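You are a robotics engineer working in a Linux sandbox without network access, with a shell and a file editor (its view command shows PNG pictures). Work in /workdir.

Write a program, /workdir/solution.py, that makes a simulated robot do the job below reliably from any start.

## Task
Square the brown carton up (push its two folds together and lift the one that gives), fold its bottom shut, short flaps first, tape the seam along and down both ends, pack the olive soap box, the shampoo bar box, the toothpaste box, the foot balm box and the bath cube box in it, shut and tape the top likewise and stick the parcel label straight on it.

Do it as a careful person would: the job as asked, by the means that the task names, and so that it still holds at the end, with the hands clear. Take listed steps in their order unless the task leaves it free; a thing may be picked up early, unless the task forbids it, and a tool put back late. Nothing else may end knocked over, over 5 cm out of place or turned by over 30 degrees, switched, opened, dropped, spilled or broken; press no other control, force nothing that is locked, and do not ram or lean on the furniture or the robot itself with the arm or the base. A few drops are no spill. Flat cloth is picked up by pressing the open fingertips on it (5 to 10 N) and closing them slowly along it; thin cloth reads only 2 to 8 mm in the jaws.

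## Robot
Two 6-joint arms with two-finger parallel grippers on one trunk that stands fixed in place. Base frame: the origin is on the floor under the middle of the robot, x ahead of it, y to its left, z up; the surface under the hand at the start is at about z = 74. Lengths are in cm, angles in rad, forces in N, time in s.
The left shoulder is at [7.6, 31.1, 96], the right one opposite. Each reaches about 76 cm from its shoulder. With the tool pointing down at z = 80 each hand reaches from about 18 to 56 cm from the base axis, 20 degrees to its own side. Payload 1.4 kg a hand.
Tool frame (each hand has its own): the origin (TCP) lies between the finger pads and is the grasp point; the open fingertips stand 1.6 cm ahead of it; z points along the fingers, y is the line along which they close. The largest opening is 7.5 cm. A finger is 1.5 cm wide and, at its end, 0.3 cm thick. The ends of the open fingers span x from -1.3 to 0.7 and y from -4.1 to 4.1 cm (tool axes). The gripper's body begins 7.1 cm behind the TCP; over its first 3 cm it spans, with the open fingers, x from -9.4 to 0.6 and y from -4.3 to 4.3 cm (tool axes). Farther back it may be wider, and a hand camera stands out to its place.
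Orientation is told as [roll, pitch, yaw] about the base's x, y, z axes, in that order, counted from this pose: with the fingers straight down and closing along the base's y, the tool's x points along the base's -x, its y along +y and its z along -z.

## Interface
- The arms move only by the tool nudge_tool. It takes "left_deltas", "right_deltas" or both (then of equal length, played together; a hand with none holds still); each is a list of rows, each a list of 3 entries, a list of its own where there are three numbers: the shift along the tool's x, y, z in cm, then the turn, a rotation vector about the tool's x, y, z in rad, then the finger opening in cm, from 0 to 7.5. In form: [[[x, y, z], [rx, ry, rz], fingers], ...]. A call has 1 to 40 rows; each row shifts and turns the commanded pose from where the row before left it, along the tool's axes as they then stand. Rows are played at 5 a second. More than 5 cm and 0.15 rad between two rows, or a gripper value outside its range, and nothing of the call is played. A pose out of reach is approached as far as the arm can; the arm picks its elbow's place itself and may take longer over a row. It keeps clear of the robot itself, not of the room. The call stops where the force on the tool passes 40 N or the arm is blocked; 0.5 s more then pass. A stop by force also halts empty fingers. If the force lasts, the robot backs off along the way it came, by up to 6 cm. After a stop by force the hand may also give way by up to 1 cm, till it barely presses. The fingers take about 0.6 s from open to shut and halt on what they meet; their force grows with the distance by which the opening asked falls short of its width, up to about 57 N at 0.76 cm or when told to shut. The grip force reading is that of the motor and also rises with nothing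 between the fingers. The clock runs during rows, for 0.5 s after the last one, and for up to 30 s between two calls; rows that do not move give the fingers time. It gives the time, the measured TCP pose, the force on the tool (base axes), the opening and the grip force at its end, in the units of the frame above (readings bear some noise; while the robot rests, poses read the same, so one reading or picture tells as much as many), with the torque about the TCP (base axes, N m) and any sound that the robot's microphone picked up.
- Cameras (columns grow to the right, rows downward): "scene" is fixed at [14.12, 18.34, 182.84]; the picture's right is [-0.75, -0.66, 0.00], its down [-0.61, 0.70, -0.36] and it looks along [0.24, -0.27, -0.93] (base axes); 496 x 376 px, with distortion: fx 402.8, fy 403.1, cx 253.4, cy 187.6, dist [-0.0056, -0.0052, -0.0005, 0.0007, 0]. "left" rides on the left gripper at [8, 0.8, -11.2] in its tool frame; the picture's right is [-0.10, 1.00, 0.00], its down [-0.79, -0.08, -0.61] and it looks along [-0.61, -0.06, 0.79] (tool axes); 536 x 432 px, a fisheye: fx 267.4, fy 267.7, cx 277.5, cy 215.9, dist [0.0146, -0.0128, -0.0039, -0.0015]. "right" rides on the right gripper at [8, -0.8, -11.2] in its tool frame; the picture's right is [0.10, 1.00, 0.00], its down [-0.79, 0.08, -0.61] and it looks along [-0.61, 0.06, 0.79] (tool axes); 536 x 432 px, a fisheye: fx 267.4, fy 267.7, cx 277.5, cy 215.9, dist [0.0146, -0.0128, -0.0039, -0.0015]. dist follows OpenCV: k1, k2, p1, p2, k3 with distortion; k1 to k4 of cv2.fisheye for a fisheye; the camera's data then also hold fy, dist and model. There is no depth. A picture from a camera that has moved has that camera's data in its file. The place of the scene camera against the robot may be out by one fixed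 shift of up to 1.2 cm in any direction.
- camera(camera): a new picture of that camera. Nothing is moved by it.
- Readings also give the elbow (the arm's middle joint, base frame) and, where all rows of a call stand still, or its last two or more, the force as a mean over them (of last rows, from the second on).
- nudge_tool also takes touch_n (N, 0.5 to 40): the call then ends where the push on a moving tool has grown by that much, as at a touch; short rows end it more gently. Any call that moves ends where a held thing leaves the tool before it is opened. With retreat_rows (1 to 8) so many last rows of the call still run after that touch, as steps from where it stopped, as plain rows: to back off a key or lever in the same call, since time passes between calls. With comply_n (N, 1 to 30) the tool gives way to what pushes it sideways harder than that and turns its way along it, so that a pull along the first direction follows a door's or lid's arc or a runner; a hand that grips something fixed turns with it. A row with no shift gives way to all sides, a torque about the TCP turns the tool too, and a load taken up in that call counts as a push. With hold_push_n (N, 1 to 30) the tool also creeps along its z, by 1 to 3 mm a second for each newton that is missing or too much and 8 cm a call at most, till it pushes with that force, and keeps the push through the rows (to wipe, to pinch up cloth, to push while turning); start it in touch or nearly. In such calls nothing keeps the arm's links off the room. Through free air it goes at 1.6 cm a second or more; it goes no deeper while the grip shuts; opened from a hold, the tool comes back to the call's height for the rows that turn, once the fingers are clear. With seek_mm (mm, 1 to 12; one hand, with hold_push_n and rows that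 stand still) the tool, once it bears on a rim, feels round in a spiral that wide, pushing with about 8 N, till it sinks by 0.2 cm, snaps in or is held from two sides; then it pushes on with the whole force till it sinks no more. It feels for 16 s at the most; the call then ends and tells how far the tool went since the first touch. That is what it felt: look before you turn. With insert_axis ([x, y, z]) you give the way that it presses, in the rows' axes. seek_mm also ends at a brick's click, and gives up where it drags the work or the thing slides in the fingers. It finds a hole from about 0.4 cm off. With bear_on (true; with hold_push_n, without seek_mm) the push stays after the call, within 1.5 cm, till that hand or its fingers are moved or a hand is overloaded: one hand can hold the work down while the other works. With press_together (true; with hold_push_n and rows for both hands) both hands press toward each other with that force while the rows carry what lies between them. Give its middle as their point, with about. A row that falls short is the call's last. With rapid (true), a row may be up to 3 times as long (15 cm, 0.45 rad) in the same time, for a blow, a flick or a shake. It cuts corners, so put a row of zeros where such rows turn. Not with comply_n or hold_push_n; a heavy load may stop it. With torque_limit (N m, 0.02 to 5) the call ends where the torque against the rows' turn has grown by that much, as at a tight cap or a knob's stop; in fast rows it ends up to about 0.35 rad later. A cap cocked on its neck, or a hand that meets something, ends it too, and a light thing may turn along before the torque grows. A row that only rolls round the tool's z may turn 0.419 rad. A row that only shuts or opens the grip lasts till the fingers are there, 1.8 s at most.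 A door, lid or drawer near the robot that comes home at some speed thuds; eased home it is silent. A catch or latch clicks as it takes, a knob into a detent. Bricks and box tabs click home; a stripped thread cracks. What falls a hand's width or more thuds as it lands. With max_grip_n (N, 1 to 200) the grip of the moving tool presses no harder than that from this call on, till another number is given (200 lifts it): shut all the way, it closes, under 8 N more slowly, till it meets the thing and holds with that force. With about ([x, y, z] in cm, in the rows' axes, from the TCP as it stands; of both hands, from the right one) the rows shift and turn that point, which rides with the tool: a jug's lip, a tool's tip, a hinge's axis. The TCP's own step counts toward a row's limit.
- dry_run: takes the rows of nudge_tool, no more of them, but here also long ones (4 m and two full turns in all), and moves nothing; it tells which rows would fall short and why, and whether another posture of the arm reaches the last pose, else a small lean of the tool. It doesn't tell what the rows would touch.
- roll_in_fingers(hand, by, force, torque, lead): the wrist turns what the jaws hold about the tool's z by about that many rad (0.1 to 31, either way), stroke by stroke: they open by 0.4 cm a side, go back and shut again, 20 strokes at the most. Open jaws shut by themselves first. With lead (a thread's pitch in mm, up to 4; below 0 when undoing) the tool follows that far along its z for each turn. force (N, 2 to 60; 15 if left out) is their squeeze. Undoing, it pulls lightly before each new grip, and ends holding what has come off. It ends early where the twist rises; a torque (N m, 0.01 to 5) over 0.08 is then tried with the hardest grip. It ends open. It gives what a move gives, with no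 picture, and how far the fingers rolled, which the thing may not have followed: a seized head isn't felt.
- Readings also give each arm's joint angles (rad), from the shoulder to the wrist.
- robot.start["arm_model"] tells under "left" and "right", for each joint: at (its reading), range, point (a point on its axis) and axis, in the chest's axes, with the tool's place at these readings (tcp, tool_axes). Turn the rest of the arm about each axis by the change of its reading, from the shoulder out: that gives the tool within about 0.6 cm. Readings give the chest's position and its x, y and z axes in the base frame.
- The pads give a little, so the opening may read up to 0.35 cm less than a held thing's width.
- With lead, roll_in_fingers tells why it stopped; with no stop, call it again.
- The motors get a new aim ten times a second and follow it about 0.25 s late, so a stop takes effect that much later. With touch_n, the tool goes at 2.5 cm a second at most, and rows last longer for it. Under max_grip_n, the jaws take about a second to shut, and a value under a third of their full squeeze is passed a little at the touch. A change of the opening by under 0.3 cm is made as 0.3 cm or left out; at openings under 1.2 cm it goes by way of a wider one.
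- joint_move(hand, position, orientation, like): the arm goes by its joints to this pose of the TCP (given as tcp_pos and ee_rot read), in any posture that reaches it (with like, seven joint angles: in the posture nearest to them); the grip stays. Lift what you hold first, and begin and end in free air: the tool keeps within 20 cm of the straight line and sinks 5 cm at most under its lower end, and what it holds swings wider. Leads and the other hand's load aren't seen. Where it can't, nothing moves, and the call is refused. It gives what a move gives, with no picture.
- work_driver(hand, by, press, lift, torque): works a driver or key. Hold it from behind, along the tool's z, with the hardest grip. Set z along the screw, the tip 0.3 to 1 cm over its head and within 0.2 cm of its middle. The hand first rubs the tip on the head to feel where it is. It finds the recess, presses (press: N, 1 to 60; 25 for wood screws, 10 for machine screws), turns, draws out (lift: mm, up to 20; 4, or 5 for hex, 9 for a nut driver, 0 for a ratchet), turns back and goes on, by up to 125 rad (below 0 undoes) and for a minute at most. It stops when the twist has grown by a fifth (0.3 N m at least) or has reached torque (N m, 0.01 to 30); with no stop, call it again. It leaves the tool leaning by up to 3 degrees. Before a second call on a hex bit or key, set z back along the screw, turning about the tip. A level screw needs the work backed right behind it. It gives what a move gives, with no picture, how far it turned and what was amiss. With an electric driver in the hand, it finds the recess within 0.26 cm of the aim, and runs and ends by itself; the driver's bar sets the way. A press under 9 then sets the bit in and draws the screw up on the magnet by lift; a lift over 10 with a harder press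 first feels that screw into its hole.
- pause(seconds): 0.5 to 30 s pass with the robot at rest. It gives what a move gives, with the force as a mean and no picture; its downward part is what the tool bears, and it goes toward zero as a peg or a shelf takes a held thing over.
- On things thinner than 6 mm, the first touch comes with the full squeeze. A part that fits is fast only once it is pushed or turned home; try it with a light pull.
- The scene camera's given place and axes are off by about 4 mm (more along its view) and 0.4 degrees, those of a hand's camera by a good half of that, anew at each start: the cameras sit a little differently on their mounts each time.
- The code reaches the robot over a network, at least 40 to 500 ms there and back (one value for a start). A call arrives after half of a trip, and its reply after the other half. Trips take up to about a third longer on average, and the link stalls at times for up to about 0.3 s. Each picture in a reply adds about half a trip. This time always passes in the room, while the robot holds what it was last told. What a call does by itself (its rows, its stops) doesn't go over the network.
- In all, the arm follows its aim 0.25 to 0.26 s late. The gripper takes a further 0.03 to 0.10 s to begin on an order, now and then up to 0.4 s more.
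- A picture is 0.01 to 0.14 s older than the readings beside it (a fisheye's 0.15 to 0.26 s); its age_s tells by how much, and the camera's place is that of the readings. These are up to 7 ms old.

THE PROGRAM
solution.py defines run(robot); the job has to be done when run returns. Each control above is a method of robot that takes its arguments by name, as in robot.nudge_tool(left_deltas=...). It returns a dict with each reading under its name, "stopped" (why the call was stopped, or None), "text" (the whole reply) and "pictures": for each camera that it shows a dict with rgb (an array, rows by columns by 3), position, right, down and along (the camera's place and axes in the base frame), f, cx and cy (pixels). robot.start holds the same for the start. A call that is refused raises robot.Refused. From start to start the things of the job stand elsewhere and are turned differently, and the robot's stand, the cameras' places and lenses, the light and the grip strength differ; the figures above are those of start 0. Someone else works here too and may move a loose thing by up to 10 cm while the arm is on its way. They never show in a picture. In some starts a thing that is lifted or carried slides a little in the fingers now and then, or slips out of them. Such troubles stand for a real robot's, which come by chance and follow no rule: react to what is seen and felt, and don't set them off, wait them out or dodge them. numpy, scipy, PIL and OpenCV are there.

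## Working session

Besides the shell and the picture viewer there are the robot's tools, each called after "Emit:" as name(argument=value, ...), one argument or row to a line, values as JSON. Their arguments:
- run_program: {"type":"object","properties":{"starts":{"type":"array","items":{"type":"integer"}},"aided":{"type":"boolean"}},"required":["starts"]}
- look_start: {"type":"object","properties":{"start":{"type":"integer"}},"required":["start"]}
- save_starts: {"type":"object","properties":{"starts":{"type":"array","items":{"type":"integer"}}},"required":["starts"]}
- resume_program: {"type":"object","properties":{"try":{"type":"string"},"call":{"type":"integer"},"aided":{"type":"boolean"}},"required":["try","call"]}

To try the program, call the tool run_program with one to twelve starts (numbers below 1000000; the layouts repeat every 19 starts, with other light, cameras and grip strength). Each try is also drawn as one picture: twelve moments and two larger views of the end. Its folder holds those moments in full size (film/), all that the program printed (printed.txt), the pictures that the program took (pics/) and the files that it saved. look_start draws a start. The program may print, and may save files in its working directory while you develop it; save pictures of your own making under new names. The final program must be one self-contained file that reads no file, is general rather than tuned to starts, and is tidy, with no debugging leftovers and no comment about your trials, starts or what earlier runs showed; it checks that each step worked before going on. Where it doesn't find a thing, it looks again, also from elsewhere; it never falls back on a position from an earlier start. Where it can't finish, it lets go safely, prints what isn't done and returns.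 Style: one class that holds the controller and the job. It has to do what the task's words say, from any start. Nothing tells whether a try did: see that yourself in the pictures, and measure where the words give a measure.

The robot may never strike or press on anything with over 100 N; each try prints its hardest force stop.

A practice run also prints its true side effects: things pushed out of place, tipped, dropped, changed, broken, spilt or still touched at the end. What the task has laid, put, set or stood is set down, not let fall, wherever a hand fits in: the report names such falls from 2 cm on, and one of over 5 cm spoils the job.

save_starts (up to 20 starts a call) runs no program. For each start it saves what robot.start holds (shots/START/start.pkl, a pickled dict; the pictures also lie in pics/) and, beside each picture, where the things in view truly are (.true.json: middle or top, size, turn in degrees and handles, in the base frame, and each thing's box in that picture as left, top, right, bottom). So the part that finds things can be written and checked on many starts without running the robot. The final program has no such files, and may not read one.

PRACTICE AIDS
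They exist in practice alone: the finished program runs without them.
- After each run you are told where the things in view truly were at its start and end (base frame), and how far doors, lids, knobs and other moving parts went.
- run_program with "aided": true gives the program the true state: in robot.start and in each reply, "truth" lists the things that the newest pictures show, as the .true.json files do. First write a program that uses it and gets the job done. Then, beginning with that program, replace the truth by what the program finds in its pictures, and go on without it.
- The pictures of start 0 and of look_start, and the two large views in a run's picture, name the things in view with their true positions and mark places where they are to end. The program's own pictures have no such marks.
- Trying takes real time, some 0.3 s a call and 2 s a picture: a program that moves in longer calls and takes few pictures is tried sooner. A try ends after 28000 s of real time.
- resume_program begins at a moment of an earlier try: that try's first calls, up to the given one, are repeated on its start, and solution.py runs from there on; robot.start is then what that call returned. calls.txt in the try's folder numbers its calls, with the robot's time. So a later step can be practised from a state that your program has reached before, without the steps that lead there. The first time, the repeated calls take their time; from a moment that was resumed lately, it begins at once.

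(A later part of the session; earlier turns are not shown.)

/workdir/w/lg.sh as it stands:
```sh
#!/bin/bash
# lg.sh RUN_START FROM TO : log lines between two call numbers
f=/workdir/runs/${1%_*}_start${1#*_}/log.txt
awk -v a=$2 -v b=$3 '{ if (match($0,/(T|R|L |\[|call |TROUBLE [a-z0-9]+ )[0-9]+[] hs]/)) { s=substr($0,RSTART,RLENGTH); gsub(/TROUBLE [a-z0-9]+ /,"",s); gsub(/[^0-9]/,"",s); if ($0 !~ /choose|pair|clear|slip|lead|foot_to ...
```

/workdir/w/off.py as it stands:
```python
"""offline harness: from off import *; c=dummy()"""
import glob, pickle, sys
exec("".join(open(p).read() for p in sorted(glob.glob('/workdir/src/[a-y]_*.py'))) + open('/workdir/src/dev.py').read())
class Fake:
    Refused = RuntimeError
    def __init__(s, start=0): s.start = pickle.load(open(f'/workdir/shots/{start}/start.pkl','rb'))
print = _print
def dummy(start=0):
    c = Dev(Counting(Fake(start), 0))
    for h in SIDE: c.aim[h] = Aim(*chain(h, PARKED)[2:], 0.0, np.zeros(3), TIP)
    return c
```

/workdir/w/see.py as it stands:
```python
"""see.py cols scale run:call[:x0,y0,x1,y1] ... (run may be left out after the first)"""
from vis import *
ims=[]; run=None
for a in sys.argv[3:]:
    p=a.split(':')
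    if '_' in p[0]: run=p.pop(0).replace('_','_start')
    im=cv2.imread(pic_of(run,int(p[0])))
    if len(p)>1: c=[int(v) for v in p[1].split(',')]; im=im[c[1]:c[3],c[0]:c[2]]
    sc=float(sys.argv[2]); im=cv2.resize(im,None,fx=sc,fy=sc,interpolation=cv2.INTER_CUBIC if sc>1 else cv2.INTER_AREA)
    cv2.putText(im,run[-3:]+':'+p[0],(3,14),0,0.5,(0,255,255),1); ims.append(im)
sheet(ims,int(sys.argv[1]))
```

```bash
cd /workdir/w; ./lg.sh 075_200 175 214 | cut -c1-170; python3 see.py 3 0.8 075_193:211 218 075_200:$(grep -o "^  R[0-9]*" ../runs/075_start200/log.txt | head -1 | tr -d ' R' | awk '{print $1+1}')
```

```text
   SEE[177] (37.2 -12.9 87.1) yaw -30 sh 88 fl (100 75 86 52) agree 0.92/0.92 sup 0.73 | err (-0.5 -0.1) yaw 0.2 sh 0.0 true flaps (100 75 86 52) | exp (3.1 5.3) -2 1
== fold1 call 177 t=528
   find[180h] gun 0.00/0.97/306 (51 -54 25) err (-0.7 -0.3 -0.3)
  T183 gun wall=0 ftf=2 rbf=99 ([33.4, -19.7, 87.1], -30.0, 90) 
       r: e=(0.3 -0.1 0.4) f=(0.4 0.1 -0.1) g=2.18 
   choose hold the flaps down [(-0.0, 'left', (30,))]
  T187 hold wall=88 bbf=4 fbf=90 lbf=100 ltf=-1 rbf=99 ([30.2, -19.2, 87.5], -32.0, 84) 
       l: e=(-4.2 1.1 -0.8) f=(5.7 -0.7 -18.7) g=5.63 
  R188 (-8.0 4.0 -5.0) -> (-8.8 -0.1 4.2) f (0.2 0.8 -0.7) [30.1, -19.2, 87.5] -32.0 
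       TRUE roller (-9.7 0.5 4.0) 87 -176.0
  R191 (-8.0 1.2 -5.0 0.0 3.0 -5.5) -> (-9.1 -5.9 0.3) f (0.4 -0.2 -0.3) [30.0, -19.2, 87.5] -32.0 
  R192 (-16.5 -6.7 -5.0) -> (-17.0 -0.1 -6.1) f (0.1 1.2 -1.5) [30.0, -19.2, 87.5] -32.0 
  R193 (-13.0 -6.7 -5.0 4.5) -> (-10.2 -0.2 -6.3) f (3.0 0.6 -1.2) [29.5, -19.1, 87.4] -31.0 
       TRUE roller (-11.3 0.5 -6.5) 87 168.0
  R196 (-10.2 -3.0 -5.0 7.0 -1.0) -> (-7.6 0.1 -1.8) f (5.6 1.4 -2.4) [28.8, -18.7, 87.4] -30.0 
  R197 (-10.2 -2.8 -5.0 6.5 -1.0) -> (-7.8 0.3 -1.8) f (5.1 0.7 -1.8) [28.8, -18.7, 87.4] -30.0 
  R198 (-10.2 -1.7 -5.0 0.8) -> (-9.2 0.1 -1.6) f (0.1 -0.2 -0.2) [28.8, -18.7, 87.4] -30.0 
  R199 (-8.2 1.0 -5.0 0.0 -0.5) -> (-8.7 0.2 1.2) f (-0.1 0.2 0.4) [28.8, -18.7, 87.4] -30.0 
  R200 (-8.7 0.3 -5.0 0.5 9.0) -> (-8.6 -2.2 -2.8) f (0.4 0.2 -1.5) [28.8, -18.7, 87.4] -30.0 
  R201 (-0.7 0.3 -5.0 1.5 12.0) -> (-7.9 -2.4 -2.9) f (5.6 0.2 -2.1) [28.6, -18.7, 87.4] -30.0 
       TRUE roller (-9.2 -2.3 -3.0) 82 -91.0
  T206 steady wall=88 bbf=91 fbf=51 lbf=99 rbf=119 rtf=2 ([28.6, -4.4, 90.1], -49.0, 101) 
       l: e=(-0.7 -0.6 0.0) f=(0.7 2.3 -15.0) g=0.0 
  R207 (10.4 0.3 42.0 1.0 9.0) -> (13.5 -2.0 -4.6) f (0.8 -1.4 1.6) [28.0, -3.1, 89.3] -53.0 
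       TRUE roller (12.5 -0.2 -5.1) 80 -39.0
  R210 (11.9 0.3 50.0 1.0 7.5) -> (15.3 0.1 -3.7) f (1.4 -2.4 1.8) [28.0, -3.1, 89.2] -53.0 
   !! near right -0.9 robot in roll<tape<tape_shut
  R211 (13.5 -3.7 50.0 1.0 7.0) -> (16.7 0.2 -7.2) f (1.1 -1.9 1.2) [28.0, -3.1, 89.2] -53.0 
   !! near right -4.1 robot in roll<tape<tape_shut
!! TROUBLE tape1 212 a move fell short: right hand out of reach, approached as far as the arm can: row 1 (row 1: the arm would meet the robot's body; short by 0.5 cm and 
   !! near right -0.6 robot in travel<lay_gun<withdraw
```

View /workdir/w/m.png

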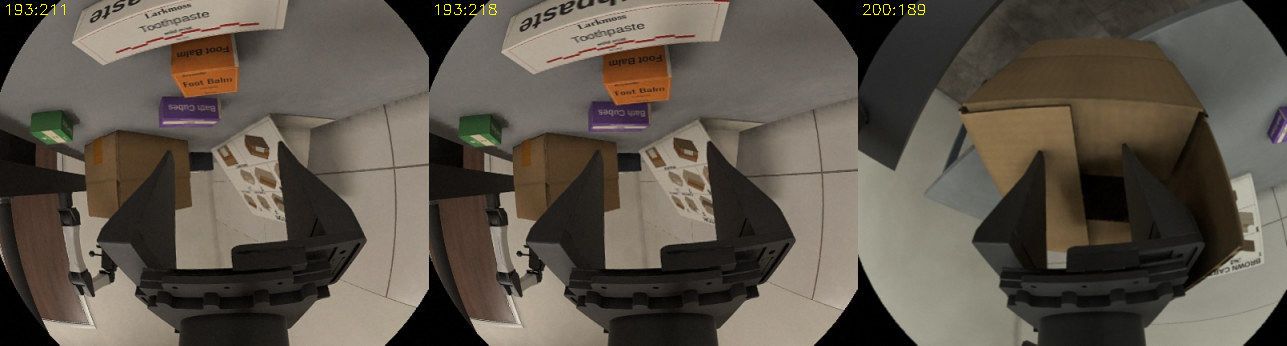

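```bash
cd /workdir; for r in runs/07[345]_start*; do grep -H "MOVED" $r/log.txt | awk '{print}' | grep -v "hand 1[0-9]$\|hand 2[0-3]$" | cut -c6-170 | head -3; done; grep "laid\|find.*tooth" runs/075_start190/log.txt | cut -c1-100 | head -20; grep -h "^   laid\|STOP" runs/075_start*/log.txt | awk '{print $2,$3,$4,$5,$6,$7,$8,$9,$10}' | grep -v gun | head -40 | paste - - 
```

```text
074_start200/log.txt:   ** MOVED[125] brown carton [40.0, 1.6, 86.8] -79.0 -> [44.4, 2.7, 87.1] -80.0 hand 66
074_start200/log.txt:   ** MOVED[143] brown carton [45.9, 4.4, 87.2] -89.0 -> [47.1, 5.9, 87.1] -96.0 hand 64
075_start190/log.txt:   ** MOVED[360] shampoo bar box [49.0, -3.6, 77.9] 136.0 -> [49.3, -3.5, 76.4] 138.0 hand 4
075_start193/log.txt:   ** MOVED[207] shampoo bar box [49.7, -2.8, 78.2] -133.0 -> [50.0, -2.5, 76.6] -131.0 hand 6
075_start193/log.txt:   ** MOVED[231] foot balm box [47.2, -9.8, 79.0] 46.0 -> [47.5, -11.5, 76.8] 51.0 hand 7
075_start199/log.txt:   ** MOVED[156] brown carton [18.4, -12.8, 88.3] -88.0 -> [16.9, -9.6, 86.1] -94.0 hand 33
075_start199/log.txt:   ** MOVED[162] brown carton [17.2, -9.8, 85.5] -83.0 -> [18.6, -9.5, 86.0] -75.0 hand 31
075_start199/log.txt:   ** MOVED[164] brown carton [18.8, -9.5, 86.0] -75.0 -> [22.3, -9.8, 86.7] -78.0 hand 28
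075_start200/log.txt:   ** MOVED[222] brown carton [29.7, 1.3, 87.1] -49.0 -> [37.6, 12.8, 87.1] -13.0 hand 56
075_start200/log.txt:   ** MOVED[222] toothpaste box [39.0, 27.4, 75.5] -172.0 -> [38.8, 31.0, 75.5] 167.0 hand 53
   find[2s] toothpa 0.55/0.76/32 (61 22 52) err (-0.8 1.9 2.4)
   find[35s] toothpa 0.55/0.76/32 (62 21 53) err (0.1 0.9 2.6)
   laid[47] gun (50 -52 25) err (0.8 0.0 0.4)
   laid[56] foot ba (46 46 -158) err (-0.8 0.3 2.8)
   find[58h] toothpa 0.00/0.68/92 (61 21 50) err (-0.5 0.4 -0.2)
   laid[65] toothpa (58 40 11) err (-0.5 0.4 -0.1)
   laid[74] shampoo (37 40 108) err (-0.7 0.2 -1.1)
   laid[202] gun (49 -52 25) err (0.4 0.1 0.1)
   find[207s] toothpa 0.62/0.83/28 (59 44 3) err (0.7 4.8 -7.7)
   laid[263] gun (49 -53 24) err (0.4 -0.4 -0.6)
   find[268s] toothpa 0.62/0.84/28 (59 44 3) err (0.7 4.9 -7.8)
   laid[325] gun (49 -52 24) err (-0.0 -0.2 0.3)
   find[394h] toothpa 0.00/0.23/89 (59 43 11) err (0.6 3.8 -0.1)
   find[394h] toothpa 0.53/0.42/90 (57 40 11) err (-1.5 0.6 0.1)
   find[400s] toothpa 0.61/0.81/28 (59 44 3) err (0.9 4.9 -7.7)
   find[403h] toothpa 0.00/0.23/91 (59 43 11) err (0.7 3.7 -0.4)
   find[403h] toothpa 0.61/0.55/77 (57 40 11) err (-1.3 0.5 -0.4)
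   find[411s] toothpa 0.61/0.81/28 (59 44 3) err (0.9 4.9 -7.6)
   find[414h] toothpa 0.00/0.24/87 (59 43 11) err (0.6 3.7 -0.4)
   find[414h] toothpa 0.59/0.53/76 (57 40 11) err (-1.3 0.5 -0.2)
foot ba (46 46 -158) err (-0.8 0.3 2.8)	toothpa (58 40 11) err (-0.5 0.4 -0.1) 
shampoo (37 40 108) err (-0.7 0.2 -1.1) 	shampoo (40 49 119) err (-1.5 1.1 -0.8) 
toothpa (37 25 171) err (-0.7 0.7 -0.2) 	olive s (37 37 13) err (-1.1 0.9 -0.3)
foot ba (55 22 171) err (-0.2 0.6 0.7)	bath cu (49 28 177) err (-1.6 1.3 2.3)
toothpa (46 49 25) err (-0.4 2.1 0.4) 	STOP[368] stopped in row 11 (right hand): the held
shampoo (43 52 121) err (-1.5 0.9 0.7) 	STOP[147] stopped in row 1 (left hand): the held
STOP[155] stopped in row 4 (left hand): the held	shampoo (46 43 -162) err (-1.1 0.3 1.0) 
foot ba (52 34 -175) err (-0.5 0.2 5.0)	olive s (37 10 -3) err (-1.4 0.4 -0.8)
olive s (37 37 13) err (-0.6 0.0 -1.3)	shampoo (46 43 108) err (0.3 -0.4 0.0) 
bath cu (34 40 20) err (1.1 -0.1 -1.3)	foot ba (55 49 -159) err (0.9 -0.2 4.2)
```

```bash
cd /workdir; grep -h "STOP" runs/075_start*/log.txt | cut -c1-200; grep -h "  L " runs/075_start193/log.txt | cut -c1-160; grep -h "offsets" runs/075_start*/log.txt | cut -c1-250; cat w/vis.py w/v11.py
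```

```text
   ## STOP[368] stopped in row 11 (right hand): the held thing left the tool; the commanded pose is now the measured one in fetch_label<stick_label<stages
   ## STOP[147] stopped in row 1 (left hand): the held thing left the tool; the commanded pose is now the measured one in roll<tape<tape_shut
   ## STOP[155] stopped in row 4 (left hand): the held thing left the tool; the commanded pose is now the measured one in tape<tape_shut<stages
     L 367 pinched [('(-29.4 -10.3 -2.6)', 7, 0, [81.5, 82.5])] 0.82 (8.7 -0.6 -5.7) 
     L 369 peeled [('(-20.2 -12.5 1.0)', 5, 46, [81.5, 89.7])] 0.03 (-0.0 0.0 0.0) stopped in row 11 (right hand): the held thing left the tool; the commanded p
     L 371 over [('(-1.6 1.7 7.5)', -4, 45, [88.1, 96.2])] 0.03 (0.3 0.0 0.0) 
     L 373 laid [('(-0.3 2.1 1.1)', -4, 4, [84.5, 87.0])] 0.03 (1.8 0.3 -0.5) 
     L 376 left [('(0.2 1.9 -0.1)', -7, 1, [84.5, 84.6])] 1.52 (-1.0 -0.2 0.5) 
     L 380 pressed [('(0.2 1.9 -0.1)', -7, 0, [84.4, 84.5])] 4.03 (-0.1 -0.3 0.6) 
   offsets (-0.6 0.7 -0.8 2.1 -0.3 0.7 -0.1 -0.8 1.1 -1.1 0.3 2.6) scene (0.93 -0.90 0.05) misses (1.3 3.1 3.0 2.6 2.0 3.2 4.3 3.4 2.3 2.9 0.8 2.4 2.3 1.7)
   offsets (-0.8 1.2 -1.3 3.4 0.5 -4.0 1.1 -1.1 1.5 -1.6 2.5 0.4) scene (0.30 -0.12 0.31) misses (2.7 2.3 2.1 2.2 1.0 2.2 3.4 1.8 2.2 3.0 0.6 3.1 3.1 1.9)
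   offsets (-0.4 3.0 -2.7 5.5 2.4 -2.6 0.8 -2.0 1.9 -1.7 1.3 1.7) scene (-1.54 0.24 0.78) misses (2.2 3.4 4.0 2.5 2.2 2.2 3.9 1.7 1.7 2.7 1.9 2.5 4.1 2.6)
   offsets (-0.6 1.9 -1.6 4.4 -0.2 -0.9 1.4 -1.2 1.1 -0.9 2.0 -1.8) scene (-1.46 0.49 0.31) misses (3.6 3.0 1.3 2.8 3.3 2.7 3.4 1.8 4.0 3.7 4.0 3.7 2.8 2.4)
   offsets (-0.4 0.8 -0.9 3.1 -0.8 0.1 -0.5 -0.0 0.1 1.5 -1.4 -0.8) scene (-0.42 -0.37 -0.15) misses (3.7 3.8 1.5 1.2 3.2 1.0 2.0 3.2 0.9 1.8 1.9 1.3)
   offsets (1.0 -1.7 1.9 -3.3 1.5 1.7 0.9 0.1 0.3 -1.7 2.1 -1.3) scene (0.91 -0.64 -0.59) misses (2.1 1.7 3.1 2.3 3.1 3.8 4.4 1.6 2.2 2.8 5.0 2.6 3.6 3.6)
from off import *
import json, os, time
def pic(f):
    c=json.load(open(f[:-4]+'.json')); c['rgb']=cv2.imread(f)[...,::-1]; return c
def mount(hand,N):
    st=pickle.load(open(f'/workdir/shots/{N}/start.pkl','rb')); p=st['pictures'][hand]
    R=Rotation.from_euler("xyz",st[hand+"_ee_rot"]).as_matrix()@TOOL_DOWN
    return R.T@(np.array(p['position'])-st[hand+'_tcp_pos']), R.T@np.column_stack([p[k] for k in ('right','down','along')])
def tool_of(p,hand,N=0):
    t,M=mount(hand,N); u,_,v=np.linalg.svd(np.column_stack([p[k] for k in ('right','down','along')])@M.T); R=u@v
    return np.array(p['position'])-R@t,R
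def balls_at(poses, cam=None, gap=7.5):
    out=[]
    for h in SIDE:
        q=inverse_kinematics(h,*poses[h])[0] if h in poses else PARKED
        tool=hand_balls(gap)
        if h==cam: tool=tool[tool[:,0]<1]
        cen,rad=arm_balls(h,q,tool); out.append(np.column_stack([cen,rad+(0.25 if h==cam else 1.5)]))
    return np.vstack(out)
def draw(im,view,blocks,colours=None,col=(0,255,255),screens=(),k=1):
    o,p,a,rim=visible_edges(view,blocks,colours or ['x']*len(blocks),screens)
    for (x,y),r in zip(project(view,placed(blocks,o,p)),rim):
        cv2.circle(im,(int(((x+.5)*k-.5)*16),int(((y+.5)*k-.5)*16)),14,col if r else (255,128,0),-1,cv2.LINE_AA,4)
def canvas(p,k=1): return cv2.resize(np.ascontiguousarray(p['rgb'][...,::-1]),None,fx=k,fy=k,interpolation=cv2.INTER_CUBIC)
def sheet(ims,cols,out='/workdir/w/m.png'):
    H=max(i.shape[0] for i in ims);W=max(i.shape[1] for i in ims)
    ims=[np.pad(i,((0,H-i.shape[0]),(0,W-i.shape[1]),(0,0))) for i in ims]
    while len(ims)%cols: ims.append(ims[0]*0)
    cv2.imwrite(out,np.vstack([np.hstack(ims[r:r+cols]) for r in range(0,len(ims),cols)]))
def flat_tube(f):
    u=heading(f['yaw']); return on_table(Tube(np.array(f["centre"])+8*u,np.column_stack([u,UP,np.cross(u,UP)]),2.0,False,(0,0,0,0)))
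def pic_of(run,call):
    """file of the picture taken at this call (run like '073_start190' or '73:190')"""
    d=glob.glob(f'/workdir/runs/{run}')[0]
    cams=[int(l.split()[0]) for l in open(d+'/calls.txt') if l.split()[-1]=='camera']
    files=sorted(glob.glob(d+'/pics/*.png'),key=lambda f:int(os.path.basename(f).split('_')[0]))
    files=[f for f in files if not os.path.basename(f).startswith('000')]
    return dict(zip(cams[::-1],files[::-1]))[call]
"""v11.py name run:call ... draws the thing as believed after that look"""
from vis import *
def looks(run):
    out={}
    with open(f'/workdir/runs/{run}/looks.pkl','rb') as f:
        while True:
            try: L=revive(pickle.load(f)); out[L[0]]=L
            except EOFError: return out
def view_of(run,call,L=None):
    L=(L or looks(run))[call]; p=pic(pic_of(run,call)); v=developed(p,L[2].balls)
    return p,L[2]._replace(tint=v.tint,light=v.light),L
def ctl(L):
    c=dummy(); c.blocks=dict(L[7]); c.poses=dict(L[8]); c.robot.truth=L[6]; c.robot.n=L[0]; return c
if __name__=="__main__":
  ims=[]
  for a in sys.argv[2:]:
    run,call=a.split(':'); run=run.replace('_','_start'); p,v,L=view_of(run,int(call)); c=ctl(L)
    name=sys.argv[1]; ok=c.find(name,v,c.poses.get(name,(48,-48))[:2],14)
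    im=canvas(p)
    t=c.poses.get(name,c.true_of(name))
    if t is not None:
        cols,bl=zip(*((co,b) for co,bs in looks_of(name) for b in bs)); draw(im,v,moved(bl,*t),cols,screens=c.screens(name))
    ims.append(im)
  sheet(ims,3)
```

```bash
cd /workdir; ls; wc -l src/*
```

```text
build.py
pics
runs
shots
solution.py
src
start0
w
   275 src/a_head.py
   293 src/b_sight.py
   319 src/c_motion.py
   220 src/d_see.py
   245 src/dev.py
   260 src/e_job.py
   227 src/f_flaps.py
   129 src/g_boxes.py
   119 src/h_clear.py
    82 src/i_gun.py
    73 src/j_label.py
   129 src/y_job.py
  2371 total
```

```bash
cd /workdir; cat src/a_head.py
```

```text
"""Makes up a flat carton, tapes its bottom, packs five boxes, tapes its top and labels it."""
import itertools
import re
from collections import namedtuple

import cv2
import numpy as np
from scipy import ndimage
from scipy.optimize import least_squares, minimize
from scipy.spatial.transform import Rotation

# ---- the robot (cm, N, rad; angles whose names end in _deg or that go to `turned` are degrees) ----
UP = np.array([0.0, 0.0, 1.0])
AHEAD = np.array([1.0, 0.0, 0.0])
SIDE = {"left": 1.0, "right": -1.0}
OTHER = {"left": "right", "right": "left"}
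TOOL_DOWN = np.diag([-1.0, 1.0, -1.0])
LIMITS = np.array([[-2.58, 3.01], [-1.53, 2.05], [0.04, 3.05], [-1.53, 1.53], [0.04, 3.10], [-2.05, 2.05]])
STIFFNESS = np.array([80.0, 80.0, 80.0, 10.0, 10.0, 10.0]) * 100  # N cm / rad
MOST_LEAD = 11.0  # how far a command may lie beyond the tool before the arm counts as blocked
PARKED = np.array([-1.25, -0.1, 1.5, 1.35, 1.57, 0.0])
WORKING = np.array([0.5, 0.5, 1.7, 0.8, 1.57, 0.0])
SHOULDERS = {hand: np.array([6.0, 30.0 * side, 96.0]) for hand, side in SIDE.items()}
TIP = np.array([-0.25, 0.0, 1.6])  # between the fingertips, tool axes
CAMERA = np.array([8.0, 0.0, -11.2])
TABLE = 74.0

# A tool pose with the finger opening, and the force that the tool is to put on things at its point `at`.
Aim = namedtuple("Aim", "p R gap push at", defaults=(None,) * 5)
Block = namedtuple("Block", "centre R half")
Load = namedtuple("Load", "balls centre weight")
# The carton: the middle of its walls; axes along its length, its width and up to the flaps that are next to be shut;
# the angle between its walls; whether the other end is shut; how far the next flaps are bent in, side by side.
Tube = namedtuple("Tube", "centre R shear shut flaps")
PLATE = Block(np.array([5.0, 0.0, 88.0]), np.eye(3), np.array([10.5, 40.5, 1.0]))  # on which the arms stand

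# ---- the things ----
LONG, WIDE, FLAP, CARD = 11.5, 8.0, 8.0, 0.35  # the carton's half length and half width inside, a flap, the card
HINGE = (4.7, 5.1)  # the creases of the short and the long flaps, from the middle of the walls
CARTON = ("carton", "walls", "short flaps", "long flaps")
BOXES = {"olive soap box": (8.2, 5.4, 3.0), "shampoo bar box": (5.8, 5.6, 3.0), "toothpaste box": (12.5, 3.6, 3.0),
         "foot balm box": (5.2, 5.0, 3.6), "bath cube box": (8.5, 4.6, 3.2)}
# Where the boxes go, in this order: how far toward the carton's left end, on which side of its middle, the inner
# edge's distance from that, how far the box leans when it is let go, and on how high a box it lies.
PLACES = {"shampoo bar box": (-8.2, 1, 1.3, 24, 0), "foot balm box": (-8.5, -1, 0.5, 14, 0),
          "olive soap box": (-0.7, 1, 1.4, 22, 0), "bath cube box": (-0.7, -1, 0.5, 12, 0),
          "toothpaste box": (-3.5, 1, 1.6, 12, 3.0)}
GUN_GRIP = np.array([-5.6, -1.66, -0.3])  # in the gun's axes: x to its nose, y to its roll, z off its side plate
GUN_ROLLER = np.array([14.15, -4.8, 0.0])
GUN_BALLS = np.array([(x, -1.66, 0, 1.8) for x in (-14, -11.5, -9)] + [(14.15, -4.8, z, 1.2) for z in (-1.7, 0, 1.7)]
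                     + [(3.7 + 2.6 * np.cos(a), 1.05 + 2.6 * np.sin(a), 0, 2.8) for a in np.arange(6) * np.pi / 3]
                     + [(10.5, -3.3, z, 1.6) for z in (-1.4, 1.4)])
# Where the carton lies or stands, and its yaw: to be squared up, for its short flaps, for the tape, to be packed.
SITES = {"flat": (44.5, -11.0, -101), "fold": (41.0, -4.0, -90), "tape": (40.5, -7.0, -31), "pack": (40.0, 0.0, -41)}
LABEL = (11.4, 7.6, 0.02)


class Trouble(Exception):
    """A step that could not be done."""


class NoWay(Trouble):
    """A step for which the arms have no posture; nothing has been moved."""


def unit(v):
    v = np.asarray(v, float)
    return v / np.linalg.norm(v, axis=-1, keepdims=True)


def turned(axis, degrees):
    return cv2.Rodrigues(unit(axis) * np.radians(degrees))[0]


def rotvec(R):
    return Rotation.from_matrix(R).as_rotvec()


def heading(degrees):
    return np.array([np.cos(np.radians(degrees)), np.sin(np.radians(degrees)), 0.0])


def bearing(v):
    return float(np.degrees(np.arctan2(v[1], v[0])))


def wrapped(degrees, period=360.0):
    return (degrees + period / 2) % period - period / 2


def frame(z, x):
    """Axes with this z, and x as near the given one as can be."""
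    z = unit(z)
    x = unit(np.asarray(x, float) - np.dot(x, z) * z)
    return np.column_stack([x, np.cross(z, x), z])


def leaning(toward, degrees, x):
    """Axes of a tool that points down, but by so many degrees toward a level direction."""
    return frame(unit(toward) * np.sin(np.radians(degrees)) - UP * np.cos(np.radians(degrees)), x)


def tilted(spin, forward, sideways, ahead=AHEAD):
    """Axes of a tool with its x spun from a level direction, that points so far along it and to the left of it."""
    down = frame(-UP, turned(UP, spin) @ ahead)
    return turned(ahead, sideways) @ turned(np.cross(ahead, UP), forward) @ down


def blended(a, b, t):
    return a @ cv2.Rodrigues(rotvec(a.T @ b) * t)[0]


def graded(values, best=0.0, per=np.inf):
    """Values to choose from, each with a cost that grows away from the best."""
    return [(abs(value - best) / per, value) for value in values]


def choices(*lists):
    return sorted(((sum(cost for cost, _ in pick), tuple(value for _, value in pick))
                   for pick in itertools.product(*lists)), key=lambda choice: choice[0])


FLAP_POSTURES = choices(graded(range(90, 271, 15), 180, 300), graded(range(0, 51, 10), 40, 50),
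                        graded(range(-45, 46, 15), 0, 60))


def fingertip(point, R, gap=None, push=None, at=TIP):
    """The aim that puts the tool's point `at` on `point`."""
    return Aim(np.asarray(point, float) - R @ at, R, gap, push, at)


def dot(a, b):
    return np.sum(a * b, axis=-1)


def inverse_kinematics(hand, p, R):
    """Joint angles for tool poses, and how far they are from any limit (below zero: out of reach)."""
    s = SIDE[hand]
    x, z = R[..., 0], R[..., 2]
    w = p - 4.4 * x - 16.62 * z - np.array([6.0, 30.0 * s, 96.0])
    swing = np.arctan2(w[..., 1], w[..., 0])
    out = np.stack([np.cos(swing), np.sin(swing), 0 * swing], -1)
    pitch = (np.arctan2(dot(z, out), z[..., 2]) + np.pi / 2) % (2 * np.pi) - np.pi / 2
    r = dot(w, out) - 2.0 - 7.4 * np.sin(pitch)
    h = w[..., 2] - 7.4 * np.cos(pitch)
    upper, fore, crank = 26.4, np.hypot(6.0, 24.5), np.arctan2(6.0, 24.5)
    span = np.hypot(r, h)
    bend = np.arccos(np.clip((span ** 2 - upper ** 2 - fore ** 2) / (2 * upper * fore), -1, 1))
    shoulder = np.arctan2(r, h) - np.arctan2(fore * np.sin(bend), upper + fore * np.cos(bend))
    across = np.cos(pitch)[..., None] * out - np.sin(pitch)[..., None] * UP
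    q = np.stack([-s * swing, shoulder, bend + crank, pitch - shoulder - bend - crank,
                  np.arccos(np.clip(-s * dot(z, np.cross(UP, out)), -1, 1)),
                  -s * np.arctan2(dot(np.cross(across, x), z), dot(across, x))], -1)
    return q, np.minimum(leeway(q), (upper + fore - span) / 10)


def leeway(q):
    """How far joint angles are from the limits, the stretched elbow and the stretched wrist."""
    stretch = 0.64 * np.maximum(q[..., 2] - 0.24, 0) ** 2
    return np.minimum.reduce([np.minimum(q - LIMITS[:, 0], LIMITS[:, 1] - q).min(-1), stretch, np.sin(q[..., 4]) - 0.12])


def chain(hand, q):
    """Points and axes of the six joints, and the tool's pose, for joint angles."""
    s = SIDE[hand]
    q = np.asarray(q, float)[..., None]
    swing = -s * q[..., 0, :]
    out = np.concatenate([np.cos(swing), np.sin(swing), 0 * swing], -1)
    side = np.cross(UP, out)

    def along(angle):
        return np.sin(angle) * out + np.cos(angle) * UP

    fore = q[..., 1, :] + q[..., 2, :]
    pitch = fore + q[..., 3, :]
    base = np.array([6.0, 30.0 * s, 96.0]) + 0 * out
    shoulder = base + 2 * out
    elbow = shoulder + 26.4 * along(q[..., 1, :])
    knuckle = elbow + 24.5 * along(fore) - 6 * along(fore + np.pi / 2)
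    wrist = knuckle + 7.4 * along(pitch)
    across = along(pitch + np.pi / 2)
    z = -s * np.cos(q[..., 4, :]) * side + np.sin(q[..., 4, :]) * along(pitch)
    x = np.cos(q[..., 5, :]) * across - s * np.sin(q[..., 5, :]) * np.cross(z, across)
    points = np.stack([base, shoulder, elbow, knuckle, wrist, wrist], -2)
    axes = np.stack([-s * UP + 0 * out, side, side, side, -s * across, -s * z], -2)
    return points, axes, wrist + 4.4 * x + 16.62 * z, np.stack([x, np.cross(z, x), z], -1)


def joint_torques(hand, q, point, force):
    points, axes = chain(hand, q)[:2]
    return np.cross(axes, point - points) @ force


def hand_balls(gap):
    """The gripper with its camera as balls (x, y, z, radius) in tool axes."""
    balls = [(-4.4, 0, z, 3.0) for z in (-11.5, -14.5, -17.5)]
    balls += [(x, y, -8.0, 1.6) for x in (-7.9, -5.6, -3.2, -0.9) for y in (-3.3, -1.1, 1.1, 3.3)]
    balls += [(9.0, 0, -11.7, 1.8), (6.5, 0, -12.5, 1.2), (4.0, 0, -13.0, 1.5), (1.2, 0, -13.5, 1.9)]
    for z, back, thick in ((1.3, -1.1, 0.4), (0.2, -1.9, 0.7), (-1.0, -3.0, 1.0), (-2.4, -4.3, 1.5),
                           (-4.0, -5.9, 2.3), (-5.6, -8.6, 3.0)):
        r = thick / 2
        for x in np.linspace(back + r, 0.6 - r, 2 if z > 0 else 3):
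            balls += [(x, side * (gap / 2 + r), z, r) for side in (-1, 1)]
    return np.array(balls)


def arm_balls(hand, q, tool):
    """Centres and radii of balls that cover an arm and what is given in its tool axes."""
    points, axes, p, R = chain(hand, q)
    shoulder, elbow, knuckle, wrist = (points[..., k, :] for k in (1, 2, 3, 4))
    outward = SIDE[hand] * axes[..., 4, :]
    crank = np.cross(unit(knuckle - elbow), axes[..., 2, :])
    links = [(shoulder + (elbow - shoulder) * t, 4.5) for t in (0.4, 0.6, 0.8, 1.0)]
    links += [(elbow + (knuckle - elbow) * t + crank * 5 * (1 - t), 4.0) for t in (0.15, 0.35, 0.55, 0.7, 0.85, 1.0)]
    links += [(wrist, 3.7), (wrist + 4.0 * outward, 3.9), (wrist + 7.0 * outward, 3.9)]
    centres = np.concatenate([np.stack([c for c, _ in links], -2),
                              p[..., None, :] + tool[:, :3] @ np.swapaxes(R, -1, -2)], -2)
    return centres, np.concatenate([[r for _, r in links], tool[:, 3]])


def block_distance(block, points):
    beyond = np.abs((points - block.centre) @ block.R) - block.half
    return np.linalg.norm(np.maximum(beyond, 0), axis=-1) + np.minimum(beyond.max(-1), 0)


def side_of(tube, k):
    """The middle of a wall's upper crease, and the way out of the wall. Sides 0 and 2 are the carton's ends."""
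    slant = heading(tube.shear)
    sign = 1 if k < 2 else -1
    out = sign * (np.array([0.0, 1.0, 0.0]) if k % 2 else np.cross(slant, UP))
    middle = sign * (WIDE * slant if k % 2 else LONG * AHEAD) + out * CARD / 2
    return tube.centre + tube.R @ (middle + HINGE[k % 2] * UP), tube.R @ out


def flap_of(tube, k, bent=None, end=1):
    """A flap at the upper end (1) or the lower one (-1)."""
    crease, out = side_of(tube, k)
    axis = end * tube.R[:, 2]
    R = turned(np.cross(out, axis), tube.flaps[k] if bent is None else bent) @ frame(axis, out)
    crease = crease + (1 - end) * HINGE[k % 2] * axis
    return Block(crease + R[:, 2] * FLAP / 2, R, np.array([CARD / 2, (WIDE, LONG)[k % 2] - CARD, FLAP / 2]))


def panels(tube):
    """The four walls, the four lower flaps and the four upper ones."""
    walls = [Block(crease - HINGE[k % 2] * tube.R[:, 2], frame(tube.R[:, 2], out),
                   np.array([CARD / 2, (WIDE, LONG)[k % 2], HINGE[k % 2]]))
             for k, (crease, out) in enumerate(side_of(tube, k) for k in range(4))]
    return walls + [flap_of(tube, k, 90 * tube.shut, -1) for k in range(4)] + [flap_of(tube, k) for k in range(4)]


def corners(blocks):
    signs = np.array(list(itertools.product((-1, 1), repeat=3)))
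    return np.vstack([block.centre + (signs * block.half) @ block.R.T for block in blocks])


def on_table(tube, lift=0.0):
    return tube._replace(centre=tube.centre + (TABLE + lift - corners(panels(tube))[:, 2].min()) * UP)


def tumbled(tube):
    """The other ways in which a carton can rest when it has rolled over its long edges."""
    return [on_table(tube._replace(R=turned(tube.R[:, 0], angle) @ tube.R)) for angle in (90, 180, 270)]


def outline(blocks, step=2.0):
    """Points along all edges of these blocks."""
    points = []
    for block in blocks:
        for axis in range(3):
            line = np.linspace(-1, 1, int(2 * block.half[axis] / step) + 2)
            grid = np.meshgrid(*(line if k == axis else (-1, 1) for k in range(3)))
            points.append(block.centre + (np.stack(grid, -1).reshape(-1, 3) * block.half) @ block.R.T)
    return np.vstack(points)
```

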